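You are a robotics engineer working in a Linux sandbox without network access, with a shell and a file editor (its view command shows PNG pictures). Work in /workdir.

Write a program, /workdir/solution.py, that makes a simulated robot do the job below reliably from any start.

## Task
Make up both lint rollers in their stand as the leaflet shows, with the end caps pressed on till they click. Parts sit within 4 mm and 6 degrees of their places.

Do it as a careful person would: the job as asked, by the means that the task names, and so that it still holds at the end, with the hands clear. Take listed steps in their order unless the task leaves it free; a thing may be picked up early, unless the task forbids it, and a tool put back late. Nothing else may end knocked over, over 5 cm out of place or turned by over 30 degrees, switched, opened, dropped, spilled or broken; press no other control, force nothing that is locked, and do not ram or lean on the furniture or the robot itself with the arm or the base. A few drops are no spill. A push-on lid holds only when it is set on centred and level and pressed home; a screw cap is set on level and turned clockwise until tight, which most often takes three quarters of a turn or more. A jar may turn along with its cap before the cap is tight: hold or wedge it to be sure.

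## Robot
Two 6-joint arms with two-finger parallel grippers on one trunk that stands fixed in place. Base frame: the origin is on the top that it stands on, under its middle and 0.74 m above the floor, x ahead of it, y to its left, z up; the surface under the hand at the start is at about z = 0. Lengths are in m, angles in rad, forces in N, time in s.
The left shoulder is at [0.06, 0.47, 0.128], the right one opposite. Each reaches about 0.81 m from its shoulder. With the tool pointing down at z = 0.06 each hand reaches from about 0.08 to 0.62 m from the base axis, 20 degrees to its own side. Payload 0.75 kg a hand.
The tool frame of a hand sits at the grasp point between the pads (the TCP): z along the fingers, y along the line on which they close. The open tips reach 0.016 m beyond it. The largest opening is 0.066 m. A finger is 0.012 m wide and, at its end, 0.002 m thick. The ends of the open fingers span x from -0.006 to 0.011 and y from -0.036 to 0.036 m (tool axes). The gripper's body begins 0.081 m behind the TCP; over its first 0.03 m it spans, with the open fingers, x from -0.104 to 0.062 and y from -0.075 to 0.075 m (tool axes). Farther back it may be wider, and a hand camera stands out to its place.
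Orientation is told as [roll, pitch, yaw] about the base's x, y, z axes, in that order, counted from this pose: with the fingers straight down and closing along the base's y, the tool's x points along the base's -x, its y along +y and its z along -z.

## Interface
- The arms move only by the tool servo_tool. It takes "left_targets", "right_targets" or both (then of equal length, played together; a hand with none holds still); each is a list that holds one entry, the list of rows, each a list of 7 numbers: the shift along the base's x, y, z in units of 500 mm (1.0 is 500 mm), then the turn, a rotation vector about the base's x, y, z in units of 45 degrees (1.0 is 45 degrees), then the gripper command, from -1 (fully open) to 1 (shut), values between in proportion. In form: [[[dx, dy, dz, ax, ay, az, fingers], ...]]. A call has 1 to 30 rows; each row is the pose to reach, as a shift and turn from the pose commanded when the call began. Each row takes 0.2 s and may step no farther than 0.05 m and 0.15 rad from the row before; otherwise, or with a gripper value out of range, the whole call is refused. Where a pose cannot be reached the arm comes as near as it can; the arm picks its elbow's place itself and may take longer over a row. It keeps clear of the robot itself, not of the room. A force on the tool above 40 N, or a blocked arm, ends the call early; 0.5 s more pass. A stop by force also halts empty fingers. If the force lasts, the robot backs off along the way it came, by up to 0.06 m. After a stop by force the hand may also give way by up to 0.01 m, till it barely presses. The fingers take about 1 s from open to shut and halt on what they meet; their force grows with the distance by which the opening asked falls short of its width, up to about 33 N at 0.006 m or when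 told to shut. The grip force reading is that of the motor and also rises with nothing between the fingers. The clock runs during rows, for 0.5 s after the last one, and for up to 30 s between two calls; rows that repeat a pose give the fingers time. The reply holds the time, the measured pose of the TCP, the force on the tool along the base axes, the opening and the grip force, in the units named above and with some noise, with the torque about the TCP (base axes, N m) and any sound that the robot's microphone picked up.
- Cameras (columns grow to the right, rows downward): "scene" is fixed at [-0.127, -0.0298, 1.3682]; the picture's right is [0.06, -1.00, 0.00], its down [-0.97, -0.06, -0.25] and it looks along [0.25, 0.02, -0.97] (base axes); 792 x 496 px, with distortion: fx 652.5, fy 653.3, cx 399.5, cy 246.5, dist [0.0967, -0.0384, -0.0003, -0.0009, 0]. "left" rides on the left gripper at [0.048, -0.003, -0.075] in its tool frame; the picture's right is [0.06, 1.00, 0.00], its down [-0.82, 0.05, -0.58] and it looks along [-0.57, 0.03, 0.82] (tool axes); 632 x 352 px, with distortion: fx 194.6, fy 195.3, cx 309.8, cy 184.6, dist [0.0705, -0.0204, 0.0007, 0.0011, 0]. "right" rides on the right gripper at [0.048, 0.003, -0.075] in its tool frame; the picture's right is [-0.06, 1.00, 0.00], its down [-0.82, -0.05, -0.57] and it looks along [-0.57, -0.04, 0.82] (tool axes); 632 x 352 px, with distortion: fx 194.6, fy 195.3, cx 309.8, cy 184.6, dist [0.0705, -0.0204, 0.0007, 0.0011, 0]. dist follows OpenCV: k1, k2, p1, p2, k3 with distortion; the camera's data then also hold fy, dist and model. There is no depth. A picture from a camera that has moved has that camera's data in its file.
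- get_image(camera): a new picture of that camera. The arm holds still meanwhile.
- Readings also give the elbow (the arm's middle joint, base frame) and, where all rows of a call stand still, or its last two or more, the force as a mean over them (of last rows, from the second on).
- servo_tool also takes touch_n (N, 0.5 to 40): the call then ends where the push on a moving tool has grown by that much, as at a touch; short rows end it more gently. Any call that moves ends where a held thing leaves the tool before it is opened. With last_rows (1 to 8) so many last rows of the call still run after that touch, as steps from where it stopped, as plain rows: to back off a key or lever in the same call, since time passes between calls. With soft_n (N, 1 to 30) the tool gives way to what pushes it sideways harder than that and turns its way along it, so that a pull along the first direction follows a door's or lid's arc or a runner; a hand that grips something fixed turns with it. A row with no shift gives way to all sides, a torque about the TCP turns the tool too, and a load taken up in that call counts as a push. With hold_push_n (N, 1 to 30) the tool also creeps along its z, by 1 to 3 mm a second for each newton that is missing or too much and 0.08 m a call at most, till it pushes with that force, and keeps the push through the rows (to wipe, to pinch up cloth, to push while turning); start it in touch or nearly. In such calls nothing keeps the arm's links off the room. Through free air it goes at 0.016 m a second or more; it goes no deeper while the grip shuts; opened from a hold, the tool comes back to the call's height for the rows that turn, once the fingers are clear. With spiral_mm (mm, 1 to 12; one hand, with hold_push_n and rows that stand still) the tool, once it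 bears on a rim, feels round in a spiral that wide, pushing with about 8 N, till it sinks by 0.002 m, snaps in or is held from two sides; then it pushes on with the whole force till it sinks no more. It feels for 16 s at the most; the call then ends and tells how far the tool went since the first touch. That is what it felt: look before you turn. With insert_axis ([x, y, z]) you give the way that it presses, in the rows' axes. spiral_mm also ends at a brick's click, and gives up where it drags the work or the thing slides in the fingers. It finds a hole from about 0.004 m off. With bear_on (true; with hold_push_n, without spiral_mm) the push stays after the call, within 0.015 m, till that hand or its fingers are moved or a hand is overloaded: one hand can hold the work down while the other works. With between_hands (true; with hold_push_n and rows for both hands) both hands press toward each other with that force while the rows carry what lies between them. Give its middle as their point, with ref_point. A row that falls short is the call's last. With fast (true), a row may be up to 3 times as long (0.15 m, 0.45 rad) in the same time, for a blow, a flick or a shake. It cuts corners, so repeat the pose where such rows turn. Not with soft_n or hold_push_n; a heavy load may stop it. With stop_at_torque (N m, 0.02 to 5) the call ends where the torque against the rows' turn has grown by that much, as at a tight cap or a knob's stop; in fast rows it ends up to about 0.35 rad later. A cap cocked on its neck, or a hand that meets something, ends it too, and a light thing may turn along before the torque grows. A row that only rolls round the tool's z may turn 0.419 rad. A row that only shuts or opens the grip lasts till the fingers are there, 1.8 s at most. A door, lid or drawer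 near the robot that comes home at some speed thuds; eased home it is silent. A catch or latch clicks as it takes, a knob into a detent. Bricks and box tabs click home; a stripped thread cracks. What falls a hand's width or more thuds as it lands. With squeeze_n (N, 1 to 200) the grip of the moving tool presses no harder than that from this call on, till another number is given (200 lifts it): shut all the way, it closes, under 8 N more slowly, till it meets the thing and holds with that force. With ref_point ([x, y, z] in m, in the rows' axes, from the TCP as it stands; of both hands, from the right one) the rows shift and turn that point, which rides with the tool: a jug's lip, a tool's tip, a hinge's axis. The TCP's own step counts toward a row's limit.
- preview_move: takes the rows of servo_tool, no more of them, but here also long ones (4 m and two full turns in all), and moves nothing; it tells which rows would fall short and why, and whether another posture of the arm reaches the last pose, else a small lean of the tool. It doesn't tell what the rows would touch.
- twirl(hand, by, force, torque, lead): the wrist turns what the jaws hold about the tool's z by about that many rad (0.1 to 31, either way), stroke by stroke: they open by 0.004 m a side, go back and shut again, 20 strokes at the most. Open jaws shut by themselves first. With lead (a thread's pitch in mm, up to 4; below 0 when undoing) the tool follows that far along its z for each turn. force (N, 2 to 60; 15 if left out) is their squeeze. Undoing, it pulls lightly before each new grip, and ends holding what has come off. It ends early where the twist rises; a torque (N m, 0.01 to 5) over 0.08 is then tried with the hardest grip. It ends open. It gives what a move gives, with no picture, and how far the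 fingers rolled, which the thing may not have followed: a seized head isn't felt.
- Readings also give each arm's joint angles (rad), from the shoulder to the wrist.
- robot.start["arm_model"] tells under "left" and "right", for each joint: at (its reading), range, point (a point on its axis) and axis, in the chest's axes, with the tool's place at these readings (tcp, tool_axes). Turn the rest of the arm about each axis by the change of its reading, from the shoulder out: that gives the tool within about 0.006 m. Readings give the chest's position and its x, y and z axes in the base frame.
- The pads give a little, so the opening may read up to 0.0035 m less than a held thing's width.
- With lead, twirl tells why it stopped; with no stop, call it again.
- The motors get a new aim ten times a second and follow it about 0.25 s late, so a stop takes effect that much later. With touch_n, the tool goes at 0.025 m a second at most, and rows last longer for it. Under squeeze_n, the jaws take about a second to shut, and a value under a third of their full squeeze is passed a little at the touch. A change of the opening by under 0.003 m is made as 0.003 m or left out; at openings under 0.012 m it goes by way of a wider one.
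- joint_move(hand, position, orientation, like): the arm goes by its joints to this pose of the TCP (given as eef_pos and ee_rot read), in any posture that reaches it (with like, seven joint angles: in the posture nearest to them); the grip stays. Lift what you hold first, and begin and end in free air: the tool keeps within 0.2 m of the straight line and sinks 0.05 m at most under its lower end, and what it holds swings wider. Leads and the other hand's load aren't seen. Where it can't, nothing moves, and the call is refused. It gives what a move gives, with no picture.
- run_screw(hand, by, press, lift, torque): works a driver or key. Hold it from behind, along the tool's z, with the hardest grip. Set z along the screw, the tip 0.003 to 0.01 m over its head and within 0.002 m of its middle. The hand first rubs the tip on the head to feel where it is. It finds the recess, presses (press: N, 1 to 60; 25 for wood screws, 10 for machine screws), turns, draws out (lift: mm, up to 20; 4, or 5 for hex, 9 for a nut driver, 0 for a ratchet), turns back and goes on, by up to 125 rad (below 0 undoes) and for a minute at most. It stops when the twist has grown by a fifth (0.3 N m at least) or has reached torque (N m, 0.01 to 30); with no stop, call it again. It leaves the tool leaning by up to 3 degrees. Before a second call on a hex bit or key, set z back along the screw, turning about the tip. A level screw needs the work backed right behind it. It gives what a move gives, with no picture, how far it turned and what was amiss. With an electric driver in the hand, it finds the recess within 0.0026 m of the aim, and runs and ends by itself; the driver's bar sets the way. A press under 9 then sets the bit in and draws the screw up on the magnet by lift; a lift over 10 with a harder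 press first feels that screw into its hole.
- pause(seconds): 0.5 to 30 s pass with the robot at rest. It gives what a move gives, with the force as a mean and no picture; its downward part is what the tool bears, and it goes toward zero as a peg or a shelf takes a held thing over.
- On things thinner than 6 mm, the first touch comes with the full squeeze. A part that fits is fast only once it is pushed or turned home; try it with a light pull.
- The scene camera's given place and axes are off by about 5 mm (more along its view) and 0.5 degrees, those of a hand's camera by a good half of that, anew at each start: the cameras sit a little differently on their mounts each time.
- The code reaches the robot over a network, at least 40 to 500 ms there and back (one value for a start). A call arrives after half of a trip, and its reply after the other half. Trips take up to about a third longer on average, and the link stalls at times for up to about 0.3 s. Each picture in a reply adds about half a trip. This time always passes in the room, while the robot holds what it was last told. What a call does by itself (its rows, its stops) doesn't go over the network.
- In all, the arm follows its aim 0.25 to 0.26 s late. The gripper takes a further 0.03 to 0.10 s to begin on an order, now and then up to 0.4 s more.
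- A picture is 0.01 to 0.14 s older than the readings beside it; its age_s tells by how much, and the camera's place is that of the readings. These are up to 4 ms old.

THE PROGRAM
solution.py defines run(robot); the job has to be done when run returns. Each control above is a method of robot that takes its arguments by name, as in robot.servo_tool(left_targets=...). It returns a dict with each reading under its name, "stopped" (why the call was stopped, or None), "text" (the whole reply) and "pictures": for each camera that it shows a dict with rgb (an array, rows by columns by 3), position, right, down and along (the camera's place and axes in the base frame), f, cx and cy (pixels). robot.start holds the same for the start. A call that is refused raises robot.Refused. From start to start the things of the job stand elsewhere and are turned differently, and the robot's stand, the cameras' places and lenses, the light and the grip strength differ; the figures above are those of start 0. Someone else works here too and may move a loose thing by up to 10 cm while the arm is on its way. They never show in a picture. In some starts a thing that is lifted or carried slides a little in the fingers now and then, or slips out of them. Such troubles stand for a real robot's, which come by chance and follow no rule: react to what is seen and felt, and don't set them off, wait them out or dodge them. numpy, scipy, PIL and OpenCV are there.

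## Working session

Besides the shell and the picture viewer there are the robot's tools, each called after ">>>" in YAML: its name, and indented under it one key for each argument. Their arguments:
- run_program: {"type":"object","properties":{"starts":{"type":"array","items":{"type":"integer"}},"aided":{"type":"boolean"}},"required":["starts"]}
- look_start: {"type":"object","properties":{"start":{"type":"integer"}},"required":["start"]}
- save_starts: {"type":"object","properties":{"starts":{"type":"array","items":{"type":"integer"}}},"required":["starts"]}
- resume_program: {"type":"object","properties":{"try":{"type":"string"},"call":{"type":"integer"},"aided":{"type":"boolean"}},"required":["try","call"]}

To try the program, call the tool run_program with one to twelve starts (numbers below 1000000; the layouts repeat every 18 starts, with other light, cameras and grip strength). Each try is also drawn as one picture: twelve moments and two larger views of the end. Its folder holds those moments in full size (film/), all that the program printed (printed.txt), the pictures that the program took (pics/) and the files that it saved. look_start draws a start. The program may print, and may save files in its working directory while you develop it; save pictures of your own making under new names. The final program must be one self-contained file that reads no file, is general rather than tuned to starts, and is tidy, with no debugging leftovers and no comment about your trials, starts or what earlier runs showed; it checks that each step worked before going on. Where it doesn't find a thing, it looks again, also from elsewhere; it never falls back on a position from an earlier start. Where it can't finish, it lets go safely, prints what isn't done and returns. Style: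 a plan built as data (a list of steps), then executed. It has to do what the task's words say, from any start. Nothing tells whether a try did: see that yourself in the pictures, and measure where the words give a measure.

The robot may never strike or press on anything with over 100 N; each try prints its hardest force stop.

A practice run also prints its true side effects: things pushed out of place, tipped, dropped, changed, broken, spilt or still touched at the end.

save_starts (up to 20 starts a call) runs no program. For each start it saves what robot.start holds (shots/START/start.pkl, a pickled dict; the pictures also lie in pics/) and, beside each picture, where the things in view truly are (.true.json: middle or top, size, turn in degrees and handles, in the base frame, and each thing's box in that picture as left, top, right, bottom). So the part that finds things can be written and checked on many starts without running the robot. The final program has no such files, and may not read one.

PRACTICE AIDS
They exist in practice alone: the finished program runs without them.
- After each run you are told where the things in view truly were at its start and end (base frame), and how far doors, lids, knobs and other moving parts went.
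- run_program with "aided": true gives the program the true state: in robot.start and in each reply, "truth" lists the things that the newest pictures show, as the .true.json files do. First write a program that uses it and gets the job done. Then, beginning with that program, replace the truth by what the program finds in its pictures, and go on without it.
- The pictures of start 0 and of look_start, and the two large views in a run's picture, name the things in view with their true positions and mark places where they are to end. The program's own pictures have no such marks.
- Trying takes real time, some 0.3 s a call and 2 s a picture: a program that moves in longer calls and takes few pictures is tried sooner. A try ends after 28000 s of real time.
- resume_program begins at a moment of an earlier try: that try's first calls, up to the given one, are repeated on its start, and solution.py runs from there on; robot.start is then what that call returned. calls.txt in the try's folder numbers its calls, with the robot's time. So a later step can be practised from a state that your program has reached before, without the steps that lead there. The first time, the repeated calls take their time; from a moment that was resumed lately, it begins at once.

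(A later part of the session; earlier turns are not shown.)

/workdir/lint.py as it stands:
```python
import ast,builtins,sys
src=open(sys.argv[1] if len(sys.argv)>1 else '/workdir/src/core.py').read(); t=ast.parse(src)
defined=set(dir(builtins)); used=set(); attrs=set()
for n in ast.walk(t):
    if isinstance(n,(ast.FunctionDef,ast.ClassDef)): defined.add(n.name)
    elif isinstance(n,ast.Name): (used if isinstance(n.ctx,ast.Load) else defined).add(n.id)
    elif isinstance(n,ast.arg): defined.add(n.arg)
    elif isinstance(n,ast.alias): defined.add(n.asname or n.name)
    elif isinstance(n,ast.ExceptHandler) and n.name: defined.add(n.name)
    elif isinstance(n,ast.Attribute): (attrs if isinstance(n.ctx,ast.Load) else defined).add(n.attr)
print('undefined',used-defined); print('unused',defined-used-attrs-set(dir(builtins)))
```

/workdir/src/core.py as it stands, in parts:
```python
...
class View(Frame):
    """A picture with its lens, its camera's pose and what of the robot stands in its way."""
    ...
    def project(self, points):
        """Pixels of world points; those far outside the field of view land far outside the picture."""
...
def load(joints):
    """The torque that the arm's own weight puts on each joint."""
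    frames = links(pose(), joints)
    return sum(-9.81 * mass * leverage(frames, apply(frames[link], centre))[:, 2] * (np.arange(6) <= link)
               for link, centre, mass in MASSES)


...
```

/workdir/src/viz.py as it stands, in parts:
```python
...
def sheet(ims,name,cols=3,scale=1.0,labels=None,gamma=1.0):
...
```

>>> run_program:
  starts: [216,217,218,219,220,221,222,223,224,225,226,227]

```text
start 216: the program ran to its end; ended at 691 s after 491 calls; force stops 0; side effects: none; picture: runs/032_start216/film.png
truly, at the start (base frame, m): pink roller handle middle [0.263, -0.231, 0.03], turned -90.0 degrees; short sticky roll middle [0.17, -0.04, 0.04], turned 31.0 degrees; white roller handle middle [0.267, 0.169, 0.037], turned -90.0 degrees; blue spool middle [0.397, 0.306, 0.059], turned -71.0 degrees; long sticky roll middle [0.158, 0.263, 0.058], turned -158.0 degrees; clear roller cover middle [0.279, -0.32, 0.073], turned -107.0 degrees; pink end cap middle [0.166, 0.027, 0.016], turned -60.0 degrees; white end cap middle [0.215, 0.106, 0.016], turned -172.0 degrees; roller stand middle [0.265, -0.032, 0.031], turned -90.0 degrees; red felt board middle [0.265, -0.032, 0.019], turned -90.0 degrees; lint roller leaflet middle [0.522, -0.033, 0.133], turned -89.0 degrees
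truly, at the end (base frame, m): pink roller handle middle [0.266, -0.078, 0.094], turned -23.0 degrees; short sticky roll middle [0.266, -0.077, 0.128], turned 30.0 degrees; white roller handle middle [0.265, 0.01, 0.128], turned -178.0 degrees; long sticky roll middle [0.264, 0.009, 0.178], turned 123.0 degrees; clear roller cover middle [0.264, 0.01, 0.188], turned -16.0 degrees; pink end cap middle [0.266, -0.078, 0.17], turned -58.0 degrees; white end cap middle [0.265, 0.01, 0.239], turned -96.0 degrees; pink t-shirt middle [0.334, -0.556, 0.041], its own corners (two of the hem, then the upper outer ends) [[0.415, -0.56, 0.006], [0.329, -0.579, 0.006], [0.314, -0.474, 0.015], [0.392, -0.615, 0.01]], the middle of its top edge [0.239, -0.503, 0.006], 16% lying open; small washing tub middle [0.34, -0.552, 0.045], turned 90.0 degrees; lint roller leaflet middle [0.522, -0.033, 0.133], turned -89.0 degrees; roller stand middle [0.265, -0.032, 0.031], turned -90.0 degrees
Fitting the white handle: the tub has been moved.
Both rollers are made up.

start 217: the program ran to its end; ended at 769 s after 468 calls; force stops 0; side effects: none; picture: runs/032_start217/film.png
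truly, at the start (base frame, m): pink roller handle middle [0.263, -0.231, 0.03], turned -90.0 degrees; short sticky roll middle [0.255, -0.323, 0.04], turned 168.0 degrees; white roller handle middle [0.267, 0.169, 0.037], turned -90.0 degrees; blue spool middle [0.395, 0.293, 0.059], turned -150.0 degrees; long sticky roll middle [0.103, 0.301, 0.05], turned 158.0 degrees; clear roller cover middle [0.401, -0.334, 0.073], turned 118.0 degrees; pink end cap middle [0.114, -0.093, 0.013], turned 153.0 degrees; white end cap middle [0.171, 0.241, 0.016], turned 6.0 degrees; roller stand middle [0.265, -0.032, 0.031], turned -90.0 degrees; red felt board middle [0.265, -0.032, 0.019], turned -90.0 degrees; lint roller leaflet middle [0.531, -0.014, 0.133], turned -89.0 degrees
truly, at the end (base frame, m): pink roller handle middle [0.264, -0.078, 0.094], turned -55.0 degrees; short sticky roll middle [0.264, -0.078, 0.128], turned -102.0 degrees; white roller handle middle [0.264, 0.009, 0.128], turned -159.0 degrees; long sticky roll middle [0.264, 0.01, 0.178], turned -111.0 degrees; clear roller cover middle [0.265, 0.009, 0.188], turned -137.0 degrees; pink end cap middle [0.264, -0.078, 0.17], turned -130.0 degrees; white end cap middle [0.264, 0.009, 0.239], turned 65.0 degrees; pink t-shirt middle [0.334, -0.556, 0.041], its own corners (two of the hem, then the upper outer ends) [[0.415, -0.56, 0.006], [0.329, -0.579, 0.006], [0.314, -0.474, 0.015], [0.392, -0.615, 0.01]], the middle of its top edge [0.239, -0.503, 0.006], 16% lying open; small washing tub middle [0.34, -0.552, 0.045], turned 90.0 degrees; lint roller leaflet middle [0.531, -0.014, 0.133], turned -89.0 degrees; roller stand middle [0.265, -0.032, 0.031], turned -90.0 degrees; red felt board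 middle [0.265, -0.032, 0.019], turned -90.0 degrees
Both rollers are made up.

start 218: the program ran to its end; ended at 605 s after 492 calls; force stops 0; side effects: none; picture: runs/032_start218/film.png
truly, at the start (base frame, m): pink roller handle middle [0.363, -0.231, 0.03], turned -90.0 degrees; short sticky roll middle [0.35, -0.351, 0.04], turned 178.0 degrees; white roller handle middle [0.367, 0.169, 0.037], turned -90.0 degrees; blue spool middle [0.235, 0.022, 0.059], turned 51.0 degrees; long sticky roll middle [0.446, 0.281, 0.058], turned 96.0 degrees; clear roller cover middle [0.426, -0.353, 0.073], turned 93.0 degrees; pink end cap middle [0.202, -0.079, 0.008], turned -134.0 degrees; white end cap middle [0.214, 0.204, 0.013], turned 176.0 degrees; roller stand middle [0.365, -0.032, 0.031], turned -90.0 degrees; red felt board middle [0.365, -0.032, 0.019], turned -90.0 degrees; lint roller leaflet middle [0.622, -0.037, 0.133], turned -90.0 degrees
truly, at the end (base frame, m): pink roller handle middle [0.366, -0.078, 0.094], turned -58.0 degrees; short sticky roll middle [0.366, -0.078, 0.128], turned -107.0 degrees; white roller handle middle [0.366, 0.01, 0.128], turned -160.0 degrees; long sticky roll middle [0.364, 0.011, 0.178], turned 4.0 degrees; clear roller cover middle [0.365, 0.01, 0.188], turned -162.0 degrees; pink end cap middle [0.366, -0.078, 0.17], turned -124.0 degrees; white end cap middle [0.366, 0.01, 0.239], turned -59.0 degrees; pink t-shirt middle [0.434, -0.556, 0.041], its own corners (two of the hem, then the upper outer ends) [[0.515, -0.559, 0.006], [0.429, -0.579, 0.006], [0.414, -0.474, 0.015], [0.492, -0.615, 0.01]], the middle of its top edge [0.339, -0.502, 0.006], 16% lying open; small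 washing tub middle [0.44, -0.552, 0.045], turned 90.0 degrees; roller stand middle [0.365, -0.032, 0.031], turned -90.0 degrees; red felt board middle [0.365, -0.032, 0.019], turned -90.0 degrees; lint roller leaflet middle [0.622, -0.037, 0.133], turned -90.0 degrees
Fitting the pink cap: the pink cap is not where it was.
Both rollers are made up.

start 219: the program ran to its end; ended at 601 s after 490 calls; force stops 0; side effects: none; picture: runs/032_start219/film.png
truly, at the start (base frame, m): pink roller handle middle [0.363, -0.181, 0.03], turned -90.0 degrees; short sticky roll middle [0.325, -0.368, 0.032], turned 31.0 degrees; white roller handle middle [0.367, 0.219, 0.037], turned -90.0 degrees; blue spool middle [0.269, 0.336, 0.059], turned 16.0 degrees; long sticky roll middle [0.268, 0.12, 0.058], turned 26.0 degrees; clear roller cover middle [0.406, -0.272, 0.073], turned -56.0 degrees; pink end cap middle [0.526, -0.324, 0.008], turned -2.0 degrees; white end cap middle [0.497, 0.315, 0.016], turned -146.0 degrees; roller stand middle [0.365, 0.018, 0.031], turned -90.0 degrees; red felt board middle [0.365, 0.018, 0.019], turned -90.0 degrees; lint roller leaflet middle [0.631, 0.021, 0.133], turned -91.0 degrees; pink t-shirt middle [0.434, -0.506, 0.041], its own corners (two of the hem, then the upper outer ends) [[0.515, -0.509, 0.006], [0.429, -0.529, 0.006], [0.414, -0.424, 0.015], [0.492, -0.565, 0.01]], the middle of its top edge [0.339, -0.452, 0.006], 16% lying open; small washing tub middle [0.44, -0.502, 0.045], turned 90.0 degrees
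truly, at the end (base frame, m): pink roller handle middle [0.366, -0.027, 0.094], turned -39.0 degrees; short sticky roll middle [0.366, -0.027, 0.128], turned 120.0 degrees; white roller handle middle [0.366, 0.06, 0.128], turned 152.0 degrees; long sticky roll middle [0.366, 0.06, 0.178], turned -14.0 degrees; clear roller cover middle [0.366, 0.061, 0.188], turned 35.0 degrees; pink end cap middle [0.366, -0.027, 0.17], turned 129.0 degrees; white end cap middle [0.365, 0.06, 0.239], turned 139.0 degrees; pink t-shirt middle [0.434, -0.506, 0.041], its own corners (two of the hem, then the upper outer ends) [[0.515, -0.509, 0.006], [0.429, -0.529, 0.006], [0.414, -0.424, 0.015], [0.492, -0.565, 0.01]], the middle of its top edge [0.339, -0.452, 0.006], 16% lying open; small washing tub middle [0.44, -0.502, 0.045], turned 90.0 degrees; roller stand middle [0.365, 0.018, 0.031], turned -90.0 degrees; red felt board middle [0.365, 0.018, 0.019], turned -90.0 degrees
Fitting the pink cap: the pink cap is not where it was.
Both rollers are made up.

start 220: the program ran to its end; ended at 1166 s after 742 calls; force stops 0; side effects: none; picture: runs/032_start220/film.png
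truly, at the start (base frame, m): pink roller handle middle [0.363, -0.131, 0.03], turned -90.0 degrees; short sticky roll middle [0.28, 0.106, 0.04], turned -70.0 degrees; white roller handle middle [0.367, 0.269, 0.037], turned -90.0 degrees; blue spool middle [0.352, 0.393, 0.059], turned -144.0 degrees; long sticky roll middle [0.45, 0.373, 0.058], turned 137.0 degrees; clear roller cover middle [0.131, -0.176, 0.025], turned -86.0 degrees; pink end cap middle [0.427, -0.253, 0.016], turned -171.0 degrees; white end cap middle [0.201, 0.305, 0.008], turned -40.0 degrees; roller stand middle [0.365, 0.068, 0.031], turned -90.0 degrees; red felt board middle [0.365, 0.068, 0.019], turned -90.0 degrees; lint roller leaflet middle [0.627, 0.111, 0.133], turned -91.0 degrees; pink t-shirt middle [0.434, -0.456, 0.041], its own corners (two of the hem, then the upper outer ends) [[0.515, -0.459, 0.006], [0.429, -0.479, 0.006], [0.414, -0.374, 0.015], [0.492, -0.515, 0.01]], the middle of its top edge [0.339, -0.402, 0.006], 16% lying open
truly, at the end (base frame, m): pink roller handle middle [0.364, 0.022, 0.094], turned -83.0 degrees; short sticky roll middle [0.364, 0.021, 0.128], turned -131.0 degrees; white roller handle middle [0.366, 0.11, 0.128], turned -144.0 degrees; long sticky roll middle [0.365, 0.109, 0.178], turned 47.0 degrees; clear roller cover middle [0.366, 0.109, 0.188], turned 130.0 degrees; pink end cap middle [0.364, 0.022, 0.17], turned -66.0 degrees; white end cap middle [0.366, 0.11, 0.239], turned -116.0 degrees; pink t-shirt middle [0.434, -0.456, 0.041], its own corners (two of the hem, then the upper outer ends) [[0.515, -0.459, 0.006], [0.429, -0.479, 0.006], [0.414, -0.374, 0.015], [0.492, -0.515, 0.01]], the middle of its top edge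 [0.339, -0.402, 0.006], 16% lying open; small washing tub middle [0.44, -0.452, 0.045], turned 90.0 degrees; roller stand middle [0.365, 0.068, 0.031], turned -90.0 degrees; lint roller leaflet middle [0.627, 0.111, 0.133], turned -91.0 degrees; red felt board middle [0.365, 0.068, 0.019], turned -90.0 degrees
Fitting the short roll: the cover has been moved.
Fitting the short roll: the cover has been moved.
Fitting the short roll: the cover has been moved.
Fitting the pink cap: the cover has been moved.
Fitting the spool: the cover has been moved.
Fitting the long roll: the cover has been moved.
Both rollers are made up.

start 221: the program ran to its end; ended at 574 s after 443 calls; force stops 0; side effects: none; picture: runs/032_start221/film.png
truly, at the start (base frame, m): pink roller handle middle [0.262, -0.231, 0.03], turned -90.0 degrees; short sticky roll middle [0.335, -0.304, 0.04], turned 138.0 degrees; white roller handle middle [0.267, 0.169, 0.037], turned -90.0 degrees; blue spool middle [0.137, -0.064, 0.059], turned -120.0 degrees; long sticky roll middle [0.494, 0.277, 0.019], turned 96.0 degrees; clear roller cover middle [0.293, -0.379, 0.073], turned -135.0 degrees; pink end cap middle [0.153, -0.126, 0.016], turned 139.0 degrees; white end cap middle [0.171, 0.302, 0.016], turned 88.0 degrees; roller stand middle [0.265, -0.032, 0.031], turned -90.0 degrees; lint roller leaflet middle [0.529, -0.093, 0.133], turned -91.0 degrees; red felt board middle [0.265, -0.032, 0.019], turned -90.0 degrees
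truly, at the end (base frame, m): pink roller handle middle [0.266, -0.077, 0.094], turned -8.0 degrees; short sticky roll middle [0.266, -0.078, 0.128], turned -146.0 degrees; white roller handle middle [0.265, 0.009, 0.128], turned -161.0 degrees; long sticky roll middle [0.265, 0.009, 0.178], turned 135.0 degrees; clear roller cover middle [0.266, 0.009, 0.188], turned -31.0 degrees; pink end cap middle [0.266, -0.077, 0.17], turned 94.0 degrees; white end cap middle [0.265, 0.009, 0.239], turned -16.0 degrees; pink t-shirt middle [0.334, -0.556, 0.041], its own corners (two of the hem, then the upper outer ends) [[0.415, -0.56, 0.006], [0.329, -0.579, 0.006], [0.313, -0.474, 0.015], [0.392, -0.615, 0.01]], the middle of its top edge [0.239, -0.503, 0.006], 16% lying open; small washing tub middle [0.34, -0.552, 0.045], turned 90.0 degrees; lint roller leaflet middle [0.529, -0.093, 0.133], turned -91.0 degrees; roller stand middle [0.265, -0.032, 0.031], turned -90.0 degrees; red felt board middle [0.265, -0.032, 0.019], turned -90.0 degrees
Both rollers are made up.

start 222: the program ran to its end; ended at 618 s after 476 calls; force stops 0; side effects: none; picture: runs/032_start222/film.png
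truly, at the start (base frame, m): pink roller handle middle [0.363, -0.131, 0.03], turned -90.0 degrees; short sticky roll middle [0.497, -0.167, 0.04], turned -138.0 degrees; white roller handle middle [0.367, 0.269, 0.037], turned -90.0 degrees; blue spool middle [0.462, 0.407, 0.059], turned 116.0 degrees; long sticky roll middle [0.582, 0.347, 0.02], turned 91.0 degrees; clear roller cover middle [0.266, -0.003, 0.073], turned 111.0 degrees; pink end cap middle [0.315, -0.195, 0.016], turned 83.0 degrees; white end cap middle [0.246, 0.372, 0.016], turned -57.0 degrees; roller stand middle [0.365, 0.068, 0.031], turned -90.0 degrees; red felt board middle [0.365, 0.068, 0.019], turned -90.0 degrees; lint roller leaflet middle [0.635, 0.068, 0.133], turned -90.0 degrees
truly, at the end (base frame, m): pink roller handle middle [0.366, 0.023, 0.094], turned -19.0 degrees; short sticky roll middle [0.365, 0.022, 0.128], turned -75.0 degrees; white roller handle middle [0.366, 0.11, 0.128], turned -130.0 degrees; blue spool middle [0.366, 0.11, 0.179], turned 26.0 degrees; long sticky roll middle [0.366, 0.11, 0.178], turned 119.0 degrees; clear roller cover middle [0.365, 0.109, 0.188], turned 111.0 degrees; pink end cap middle [0.366, 0.023, 0.17], turned 23.0 degrees; white end cap middle [0.366, 0.11, 0.239], turned -178.0 degrees; pink t-shirt middle [0.434, -0.456, 0.041], its own corners (two of the hem, then the upper outer ends) [[0.515, -0.459, 0.006], [0.429, -0.479, 0.006], [0.414, -0.374, 0.015], [0.492, -0.515, 0.01]], the middle of its top edge [0.339, -0.402, 0.006], 16% lying open; small washing tub middle [0.44, -0.452, 0.045], turned 90.0 degrees; roller stand middle [0.365, 0.068, 0.031], turned -90.0 degrees; red felt board middle [0.365, 0.068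, 0.019], turned -90.0 degrees; lint roller leaflet middle [0.635, 0.068, 0.133], turned -90.0 degrees
Both rollers are made up.

start 223: the program ran to its end; ended at 580 s after 426 calls; force stops 0; side effects: none; picture: runs/032_start223/film.png
truly, at the start (base frame, m): pink roller handle middle [0.362, -0.131, 0.03], turned -90.0 degrees; short sticky roll middle [0.562, -0.267, 0.016], turned 91.0 degrees; white roller handle middle [0.367, 0.269, 0.037], turned -90.0 degrees; blue spool middle [0.504, 0.41, 0.059], turned 33.0 degrees; long sticky roll middle [0.378, 0.369, 0.058], turned -34.0 degrees; clear roller cover middle [0.314, -0.211, 0.073], turned -52.0 degrees; pink end cap middle [0.203, 0.129, 0.008], turned 114.0 degrees; white end cap middle [0.213, 0.308, 0.013], turned -6.0 degrees; pink t-shirt middle [0.434, -0.456, 0.041], its own corners (two of the hem, then the upper outer ends) [[0.515, -0.46, 0.006], [0.429, -0.479, 0.006], [0.413, -0.374, 0.015], [0.492, -0.515, 0.01]], the middle of its top edge [0.339, -0.403, 0.006], 16% lying open; small washing tub middle [0.44, -0.452, 0.045], turned 90.0 degrees; roller stand middle [0.365, 0.068, 0.031], turned -90.0 degrees; red felt board middle [0.365, 0.068, 0.019], turned -90.0 degrees; frosted lamp shade middle [0.51, -0.44, -0.194], turned -90.0 degrees
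truly, at the end (base frame, m): pink roller handle middle [0.365, 0.022, 0.094], turned -69.0 degrees; short sticky roll middle [0.365, 0.022, 0.128], turned 14.0 degrees; white roller handle middle [0.366, 0.11, 0.128], turned -159.0 degrees; long sticky roll middle [0.366, 0.109, 0.178], turned -125.0 degrees; clear roller cover middle [0.366, 0.109, 0.188], turned -8.0 degrees; pink end cap middle [0.365, 0.022, 0.17], turned 128.0 degrees; white end cap middle [0.366, 0.11, 0.239], turned 115.0 degrees; pink t-shirt middle [0.434, -0.456, 0.041], its own corners (two of the hem, then the upper outer ends) [[0.515, -0.46, 0.006], [0.429, -0.479, 0.006], [0.413, -0.374, 0.015], [0.492, -0.515, 0.01]], the middle of its top edge [0.339, -0.403, 0.006], 16% lying open; small washing tub middle [0.44, -0.452, 0.045], turned 90.0 degrees; roller stand middle [0.365, 0.068, 0.031], turned -90.0 degrees; lint roller leaflet middle [0.622, 0.09, 0.133], turned -89.0 degrees; red felt board middle [0.365, 0.068, 0.019], turned -90.0 degrees
Both rollers are made up.

start 224: the program ran to its end; ended at 758 s after 465 calls; force stops 0; side effects: none; picture: runs/032_start224/film.png
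truly, at the start (base frame, m): pink roller handle middle [0.312, -0.231, 0.03], turned -90.0 degrees; short sticky roll middle [0.221, -0.112, 0.04], turned 155.0 degrees; white roller handle middle [0.317, 0.169, 0.037], turned -90.0 degrees; blue spool middle [0.228, -0.02, 0.059], turned 96.0 degrees; long sticky roll middle [0.208, 0.061, 0.058], turned 49.0 degrees; clear roller cover middle [0.286, -0.309, 0.073], turned 160.0 degrees; pink end cap middle [0.465, -0.323, 0.013], turned -165.0 degrees; white end cap middle [0.172, -0.043, 0.015], turned -97.0 degrees; roller stand middle [0.315, -0.032, 0.031], turned -90.0 degrees; red felt board middle [0.315, -0.032, 0.019], turned -90.0 degrees; lint roller leaflet middle [0.585, -0.032, 0.133], turned -90.0 degrees; pink t-shirt middle [0.384, -0.556, 0.041], its own corners (two of the hem, then the upper outer ends) [[0.465, -0.56, 0.006], [0.379, -0.579, 0.006], [0.363, -0.474, 0.015], [0.442, -0.615, 0.01]], the middle of its top edge [0.289, -0.503, 0.006], 16% lying open; small washing tub middle [0.39, -0.552, 0.045], turned 90.0 degrees
truly, at the end (base frame, m): pink roller handle middle [0.316, -0.078, 0.094], turned 51.0 degrees; short sticky roll middle [0.316, -0.078, 0.128], turned 173.0 degrees; white roller handle middle [0.316, 0.01, 0.128], turned -175.0 degrees; long sticky roll middle [0.316, 0.01, 0.178], turned 21.0 degrees; clear roller cover middle [0.316, 0.009, 0.188], turned -96.0 degrees; pink end cap middle [0.316, -0.078, 0.17], turned -118.0 degrees; white end cap middle [0.316, 0.01, 0.239], turned -22.0 degrees; pink t-shirt middle [0.384, -0.556, 0.041], its own corners (two of the hem, then the upper outer ends) [[0.465, -0.56, 0.006], [0.379, -0.579, 0.006], [0.363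, -0.474, 0.015], [0.442, -0.615, 0.01]], the middle of its top edge [0.289, -0.503, 0.006], 16% lying open; small washing tub middle [0.39, -0.552, 0.045], turned 90.0 degrees; roller stand middle [0.315, -0.032, 0.031], turned -90.0 degrees; lint roller leaflet middle [0.585, -0.032, 0.133], turned -90.0 degrees; red felt board middle [0.315, -0.032, 0.019], turned -90.0 degrees
Both rollers are made up.

start 225: the program ran to its end; ended at 621 s after 481 calls; force stops 0; side effects: none; picture: runs/032_start225/film.png
truly, at the start (base frame, m): pink roller handle middle [0.362, -0.181, 0.03], turned -90.0 degrees; white roller handle middle [0.367, 0.219, 0.037], turned -90.0 degrees; blue spool middle [0.246, 0.11, 0.059], turned 7.0 degrees; long sticky roll middle [0.144, 0.195, 0.019], turned 91.0 degrees; clear roller cover middle [0.43, -0.307, 0.073], turned 14.0 degrees; pink end cap middle [0.208, 0.012, 0.008], turned -99.0 degrees; white end cap middle [0.219, 0.296, 0.014], turned 9.0 degrees; roller stand middle [0.365, 0.018, 0.031], turned -90.0 degrees; red felt board middle [0.365, 0.018, 0.019], turned -90.0 degrees; lint roller leaflet middle [0.631, 0.034, 0.133], turned -90.0 degrees
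truly, at the end (base frame, m): pink roller handle middle [0.366, -0.028, 0.094], turned -24.0 degrees; short sticky roll middle [0.365, -0.028, 0.128], turned -149.0 degrees; white roller handle middle [0.366, 0.06, 0.128], turned 155.0 degrees; long sticky roll middle [0.365, 0.06, 0.178], turned -45.0 degrees; clear roller cover middle [0.366, 0.06, 0.188], turned 44.0 degrees; pink end cap middle [0.366, -0.028, 0.17], turned -69.0 degrees; white end cap middle [0.366, 0.06, 0.239], turned 134.0 degrees; pink t-shirt middle [0.434, -0.506, 0.041], its own corners (two of the hem, then the upper outer ends) [[0.515, -0.51, 0.006], [0.429, -0.529, 0.006], [0.413, -0.424, 0.015], [0.492, -0.565, 0.01]], the middle of its top edge [0.339, -0.453, 0.006], 16% lying open; small washing tub middle [0.44, -0.502, 0.045], turned 90.0 degrees; roller stand middle [0.365, 0.018, 0.031], turned -90.0 degrees; red felt board middle [0.365, 0.018, 0.019], turned -90.0 degrees; lint roller leaflet middle [0.631, 0.034, 0.133], turned -90.0 degrees
Both rollers are made up.

start 226: the program ran to its end; ended at 694 s after 506 calls; force stops 0; side effects: none; picture: runs/032_start226/film.png
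truly, at the start (base frame, m): pink roller handle middle [0.262, -0.181, 0.03], turned -90.0 degrees; short sticky roll middle [0.38, -0.304, 0.04], turned 90.0 degrees; white roller handle middle [0.267, 0.219, 0.037], turned -90.0 degrees; blue spool middle [0.213, 0.353, 0.059], turned 100.0 degrees; long sticky roll middle [0.365, 0.447, 0.019], turned -176.0 degrees; clear roller cover middle [0.183, -0.042, 0.073], turned 96.0 degrees; pink end cap middle [0.298, -0.262, 0.016], turned 17.0 degrees; white end cap middle [0.118, 0.244, 0.014], turned 101.0 degrees; roller stand middle [0.265, 0.018, 0.031], turned -90.0 degrees; red felt board middle [0.265, 0.018, 0.019], turned -90.0 degrees; lint roller leaflet middle [0.535, 0.018, 0.133], turned -90.0 degrees; pink t-shirt middle [0.334, -0.506, 0.041], its own corners (two of the hem, then the upper outer ends) [[0.415, -0.51, 0.006], [0.329, -0.529, 0.006], [0.313, -0.424, 0.015], [0.392, -0.565, 0.01]], the middle of its top edge [0.239, -0.453, 0.006], 16% lying open; small washing tub middle [0.34, -0.502, 0.045], turned 90.0 degrees
truly, at the end (base frame, m): pink roller handle middle [0.266, -0.027, 0.094], turned -25.0 degrees; short sticky roll middle [0.265, -0.027, 0.128], turned -151.0 degrees; white roller handle middle [0.265, 0.059, 0.128], turned -129.0 degrees; blue spool middle [0.265, 0.06, 0.179], turned 12.0 degrees; long sticky roll middle [0.264, 0.06, 0.178], turned 165.0 degrees; clear roller cover middle [0.266, 0.059, 0.188], turned 110.0 degrees; pink end cap middle [0.266, -0.027, 0.17], turned 88.0 degrees; white end cap middle [0.265, 0.059, 0.239], turned -153.0 degrees; pink t-shirt middle [0.334, -0.506, 0.041], its own corners (two of the hem, then the upper outer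 ends) [[0.415, -0.51, 0.006], [0.329, -0.529, 0.006], [0.313, -0.424, 0.015], [0.392, -0.565, 0.01]], the middle of its top edge [0.239, -0.453, 0.006], 16% lying open; small washing tub middle [0.34, -0.502, 0.045], turned 90.0 degrees; lint roller leaflet middle [0.535, 0.018, 0.133], turned -90.0 degrees; roller stand middle [0.265, 0.018, 0.031], turned -90.0 degrees
Fitting the pink cap: the pink cap is not where it was.
Both rollers are made up.

start 227: the program ran to its end; ended at 528 s after 440 calls; force stops 0; side effects: none; picture: runs/032_start227/film.png
truly, at the start (base frame, m): pink roller handle middle [0.312, -0.231, 0.03], turned -90.0 degrees; short sticky roll middle [0.424, -0.414, 0.032], turned -68.0 degrees; white roller handle middle [0.317, 0.169, 0.037], turned -90.0 degrees; blue spool middle [0.224, 0.287, 0.059], turned 50.0 degrees; long sticky roll middle [0.151, 0.298, 0.05], turned -47.0 degrees; clear roller cover middle [0.32, -0.414, 0.065], turned -123.0 degrees; pink end cap middle [0.165, -0.13, 0.013], turned 118.0 degrees; white end cap middle [0.4, 0.356, 0.008], turned 153.0 degrees; roller stand middle [0.315, -0.032, 0.031], turned -90.0 degrees; red felt board middle [0.315, -0.032, 0.019], turned -90.0 degrees; lint roller leaflet middle [0.575, 0.001, 0.133], turned -89.0 degrees
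truly, at the end (base frame, m): pink roller handle middle [0.316, -0.078, 0.094], turned -66.0 degrees; short sticky roll middle [0.316, -0.078, 0.128], turned 50.0 degrees; white roller handle middle [0.316, 0.009, 0.128], turned -129.0 degrees; blue spool middle [0.315, 0.009, 0.179], turned 126.0 degrees; long sticky roll middle [0.315, 0.009, 0.178], turned -138.0 degrees; clear roller cover middle [0.316, 0.01, 0.188], turned -2.0 degrees; pink end cap middle [0.316, -0.078, 0.17], turned 35.0 degrees; white end cap middle [0.316, 0.009, 0.239], turned 48.0 degrees; pink t-shirt middle [0.384, -0.556, 0.041], its own corners (two of the hem, then the upper outer ends) [[0.465, -0.56, 0.006], [0.379, -0.579, 0.006], [0.363, -0.474, 0.015], [0.442, -0.615, 0.01]], the middle of its top edge [0.289, -0.503, 0.006], 16% lying open; small washing tub middle [0.39, -0.552, 0.045], turned 90.0 degrees; roller stand middle [0.315, -0.032, 0.031], turned -90.0 degrees; red felt board middle [0.315, -0.032, 0.019], turned -90.0 degrees; lint roller leaflet middle [0.575, 0.001, 0.133], turned -89.0 degrees
Both rollers are made up.
```

```bash
cd /workdir && wc -l < /tmp/t84.out; grep -c "^[0-9]* {" /tmp/t84.out; cat > t85.py <<'EOF'
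import sys,glob,json; sys.path.insert(0,'src')
import viz,cv2,numpy as np
from core import View
def pic(f):
    p=json.load(open(f[:-3]+'json')); p['rgb']=cv2.imread(f)[...,::-1].copy(); return p
run=sys.argv[1]; P=np.array(sys.argv[2].split(','),float); r=int(sys.argv[3])
fs=sorted(glob.glob(f'runs/{run}/pics/*scene.png')); ims=[]
for f in fs:
    p=pic(f); c=View(p).project(P).astype(int); im=cv2.copyMakeBorder(p['rgb'],r,r,r,r,0); ims.append(im[c[1]:c[1]+2*r,c[0]:c[0]+2*r])
viz.sheet(ims[:54],'a',9,160/2/r,[f[-13:-10] for f in fs],0.8)
L=[l.split() for l in open(f'runs/{run}/calls.txt')]; A=sorted(glob.glob(f'runs/{run}/pics/*.png'))[3:]
print([A[sum(l[3]=='get_image' for l in L[:k])-1].split('/')[-1] for k,l in enumerate(L) if l[3]=='pause'])
EOF
python3 t85.py 032_start220 0.131,-0.176,0.025 50
```

```text
75
0
['109_scene.png', '188_scene.png', '221_scene.png', '305_scene.png', '472_scene.png', '565_scene.png']
```

View /workdir/pics/a.png

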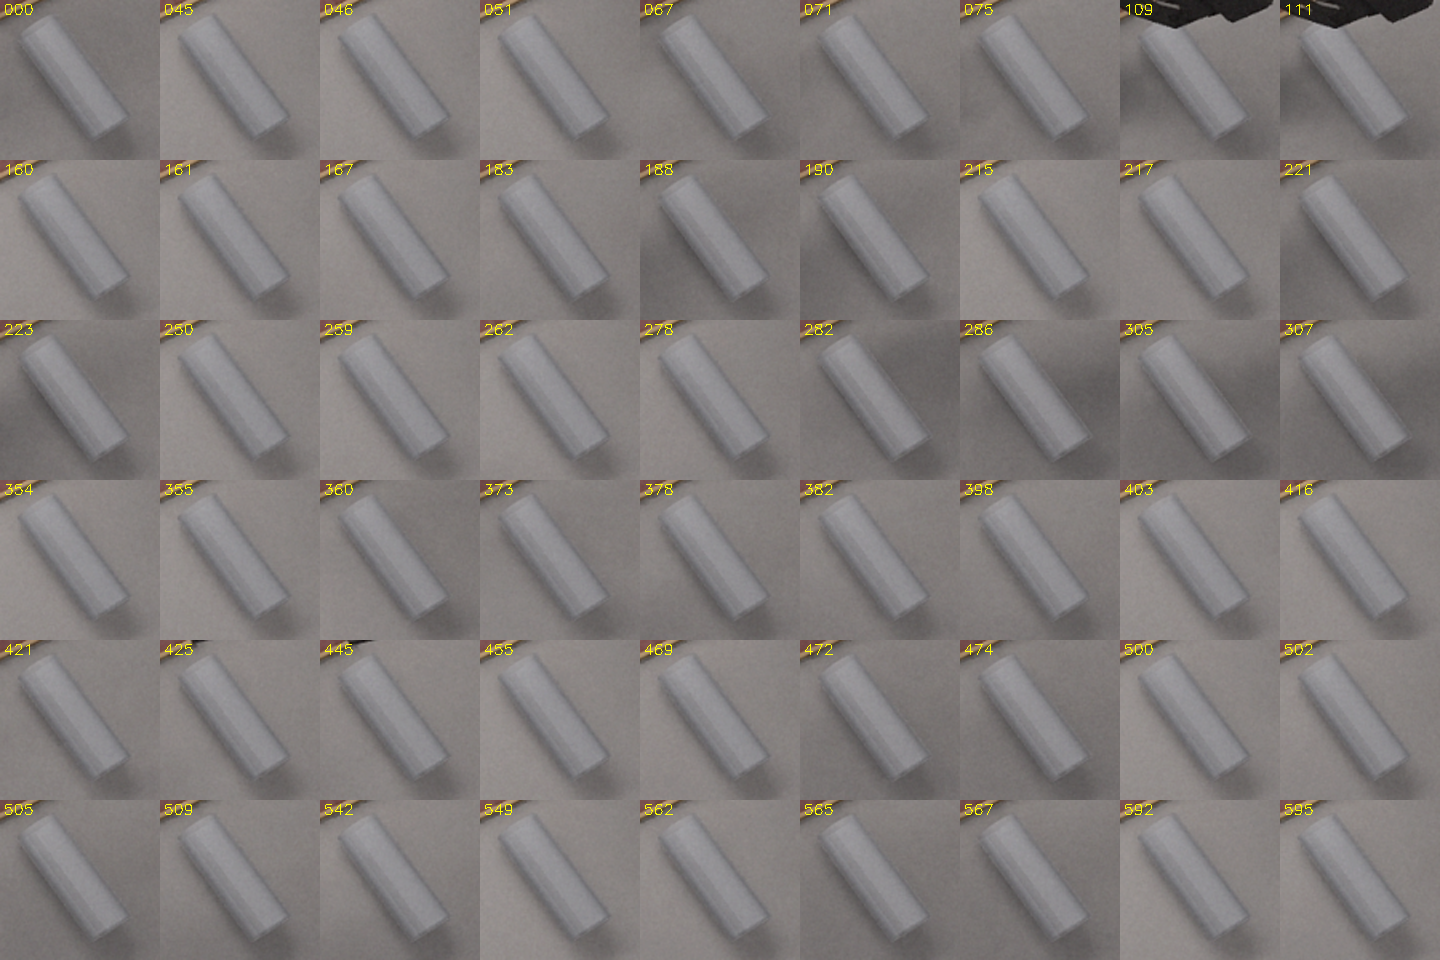

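```bash
cd /workdir && python3 - <<'EOF'
import sys,glob; sys.path.insert(0,'src')
import viz,cv2,numpy as np
ims=[];lab=[]
for run in ('218','219','226','216'):
    L=[l.split() for l in open(f'runs/032_start{run}/calls.txt')]; A=sorted(glob.glob(f'runs/032_start{run}/pics/*.png'))[3:]
    k=[i for i,l in enumerate(L) if l[3]=='pause'][0]; n=sum(l[3]=='get_image' for l in L[:k])
    for f in [[a for a in A if 'scene' in a][0],[a for a in A[n:] if 'scene' in a][0],A[n-1]]:
        im=cv2.imread(f)[::-1,::-1,::-1]; ims.append(cv2.resize(im,(560,352)) if 'scene' in f else cv2.resize(im[120:296,180:460],(560,352),interpolation=cv2.INTER_CUBIC)); lab.append(run+' '+f[-14:-4])
viz.sheet(ims,'a',3,0.85,lab,0.8)
EOF
```

```text
(no output)
```

View /workdir/pics/a.png

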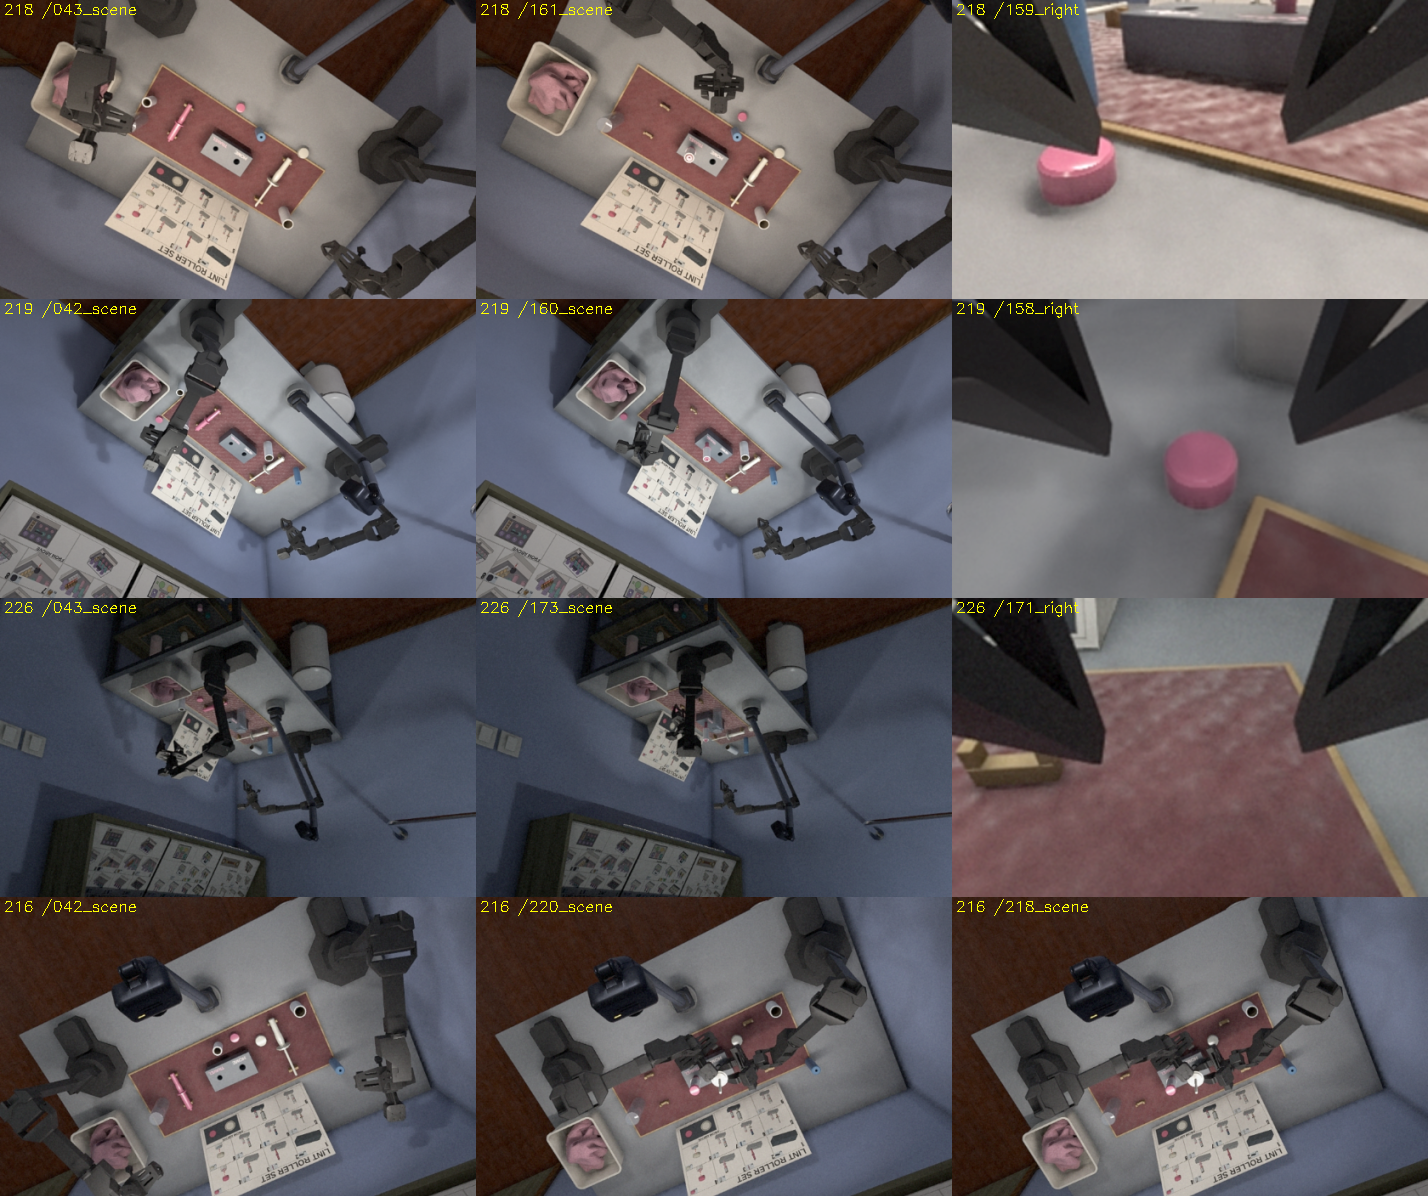

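```bash
cd /workdir && cmp solution.py final_v3.py && echo same && python3 lint.py solution.py; wc -l solution.py; ls runs | tail -15; ls runs/032_start227; grep -n -i -E "start [0-9]|trial|earlier run|debug|open\(|truth|pickle|imwrite|\.save" solution.py
```

```text
same
undefined set()
unused {'run', '_'}
2034 solution.py
031_start151
031_start204
031_start205
032_start216
032_start217
032_start218
032_start219
032_start220
032_start221
032_start222
032_start223
032_start224
032_start225
032_start226
032_start227
calls.txt
film
film.png
pics
printed.txt
solution.py
```

```bash
cd /workdir; ls parts; wc -l parts/*
```

```text
10_geometry.py
20_shapes.py
30_fit.py
40_kinematics.py
50_arm.py
60_planning.py
70_search.py
75_bench.py
80_work.py
   156 parts/10_geometry.py
   228 parts/20_shapes.py
   302 parts/30_fit.py
    74 parts/40_kinematics.py
   260 parts/50_arm.py
   197 parts/60_planning.py
   224 parts/70_search.py
   226 parts/75_bench.py
   380 parts/80_work.py
  2047 total
```

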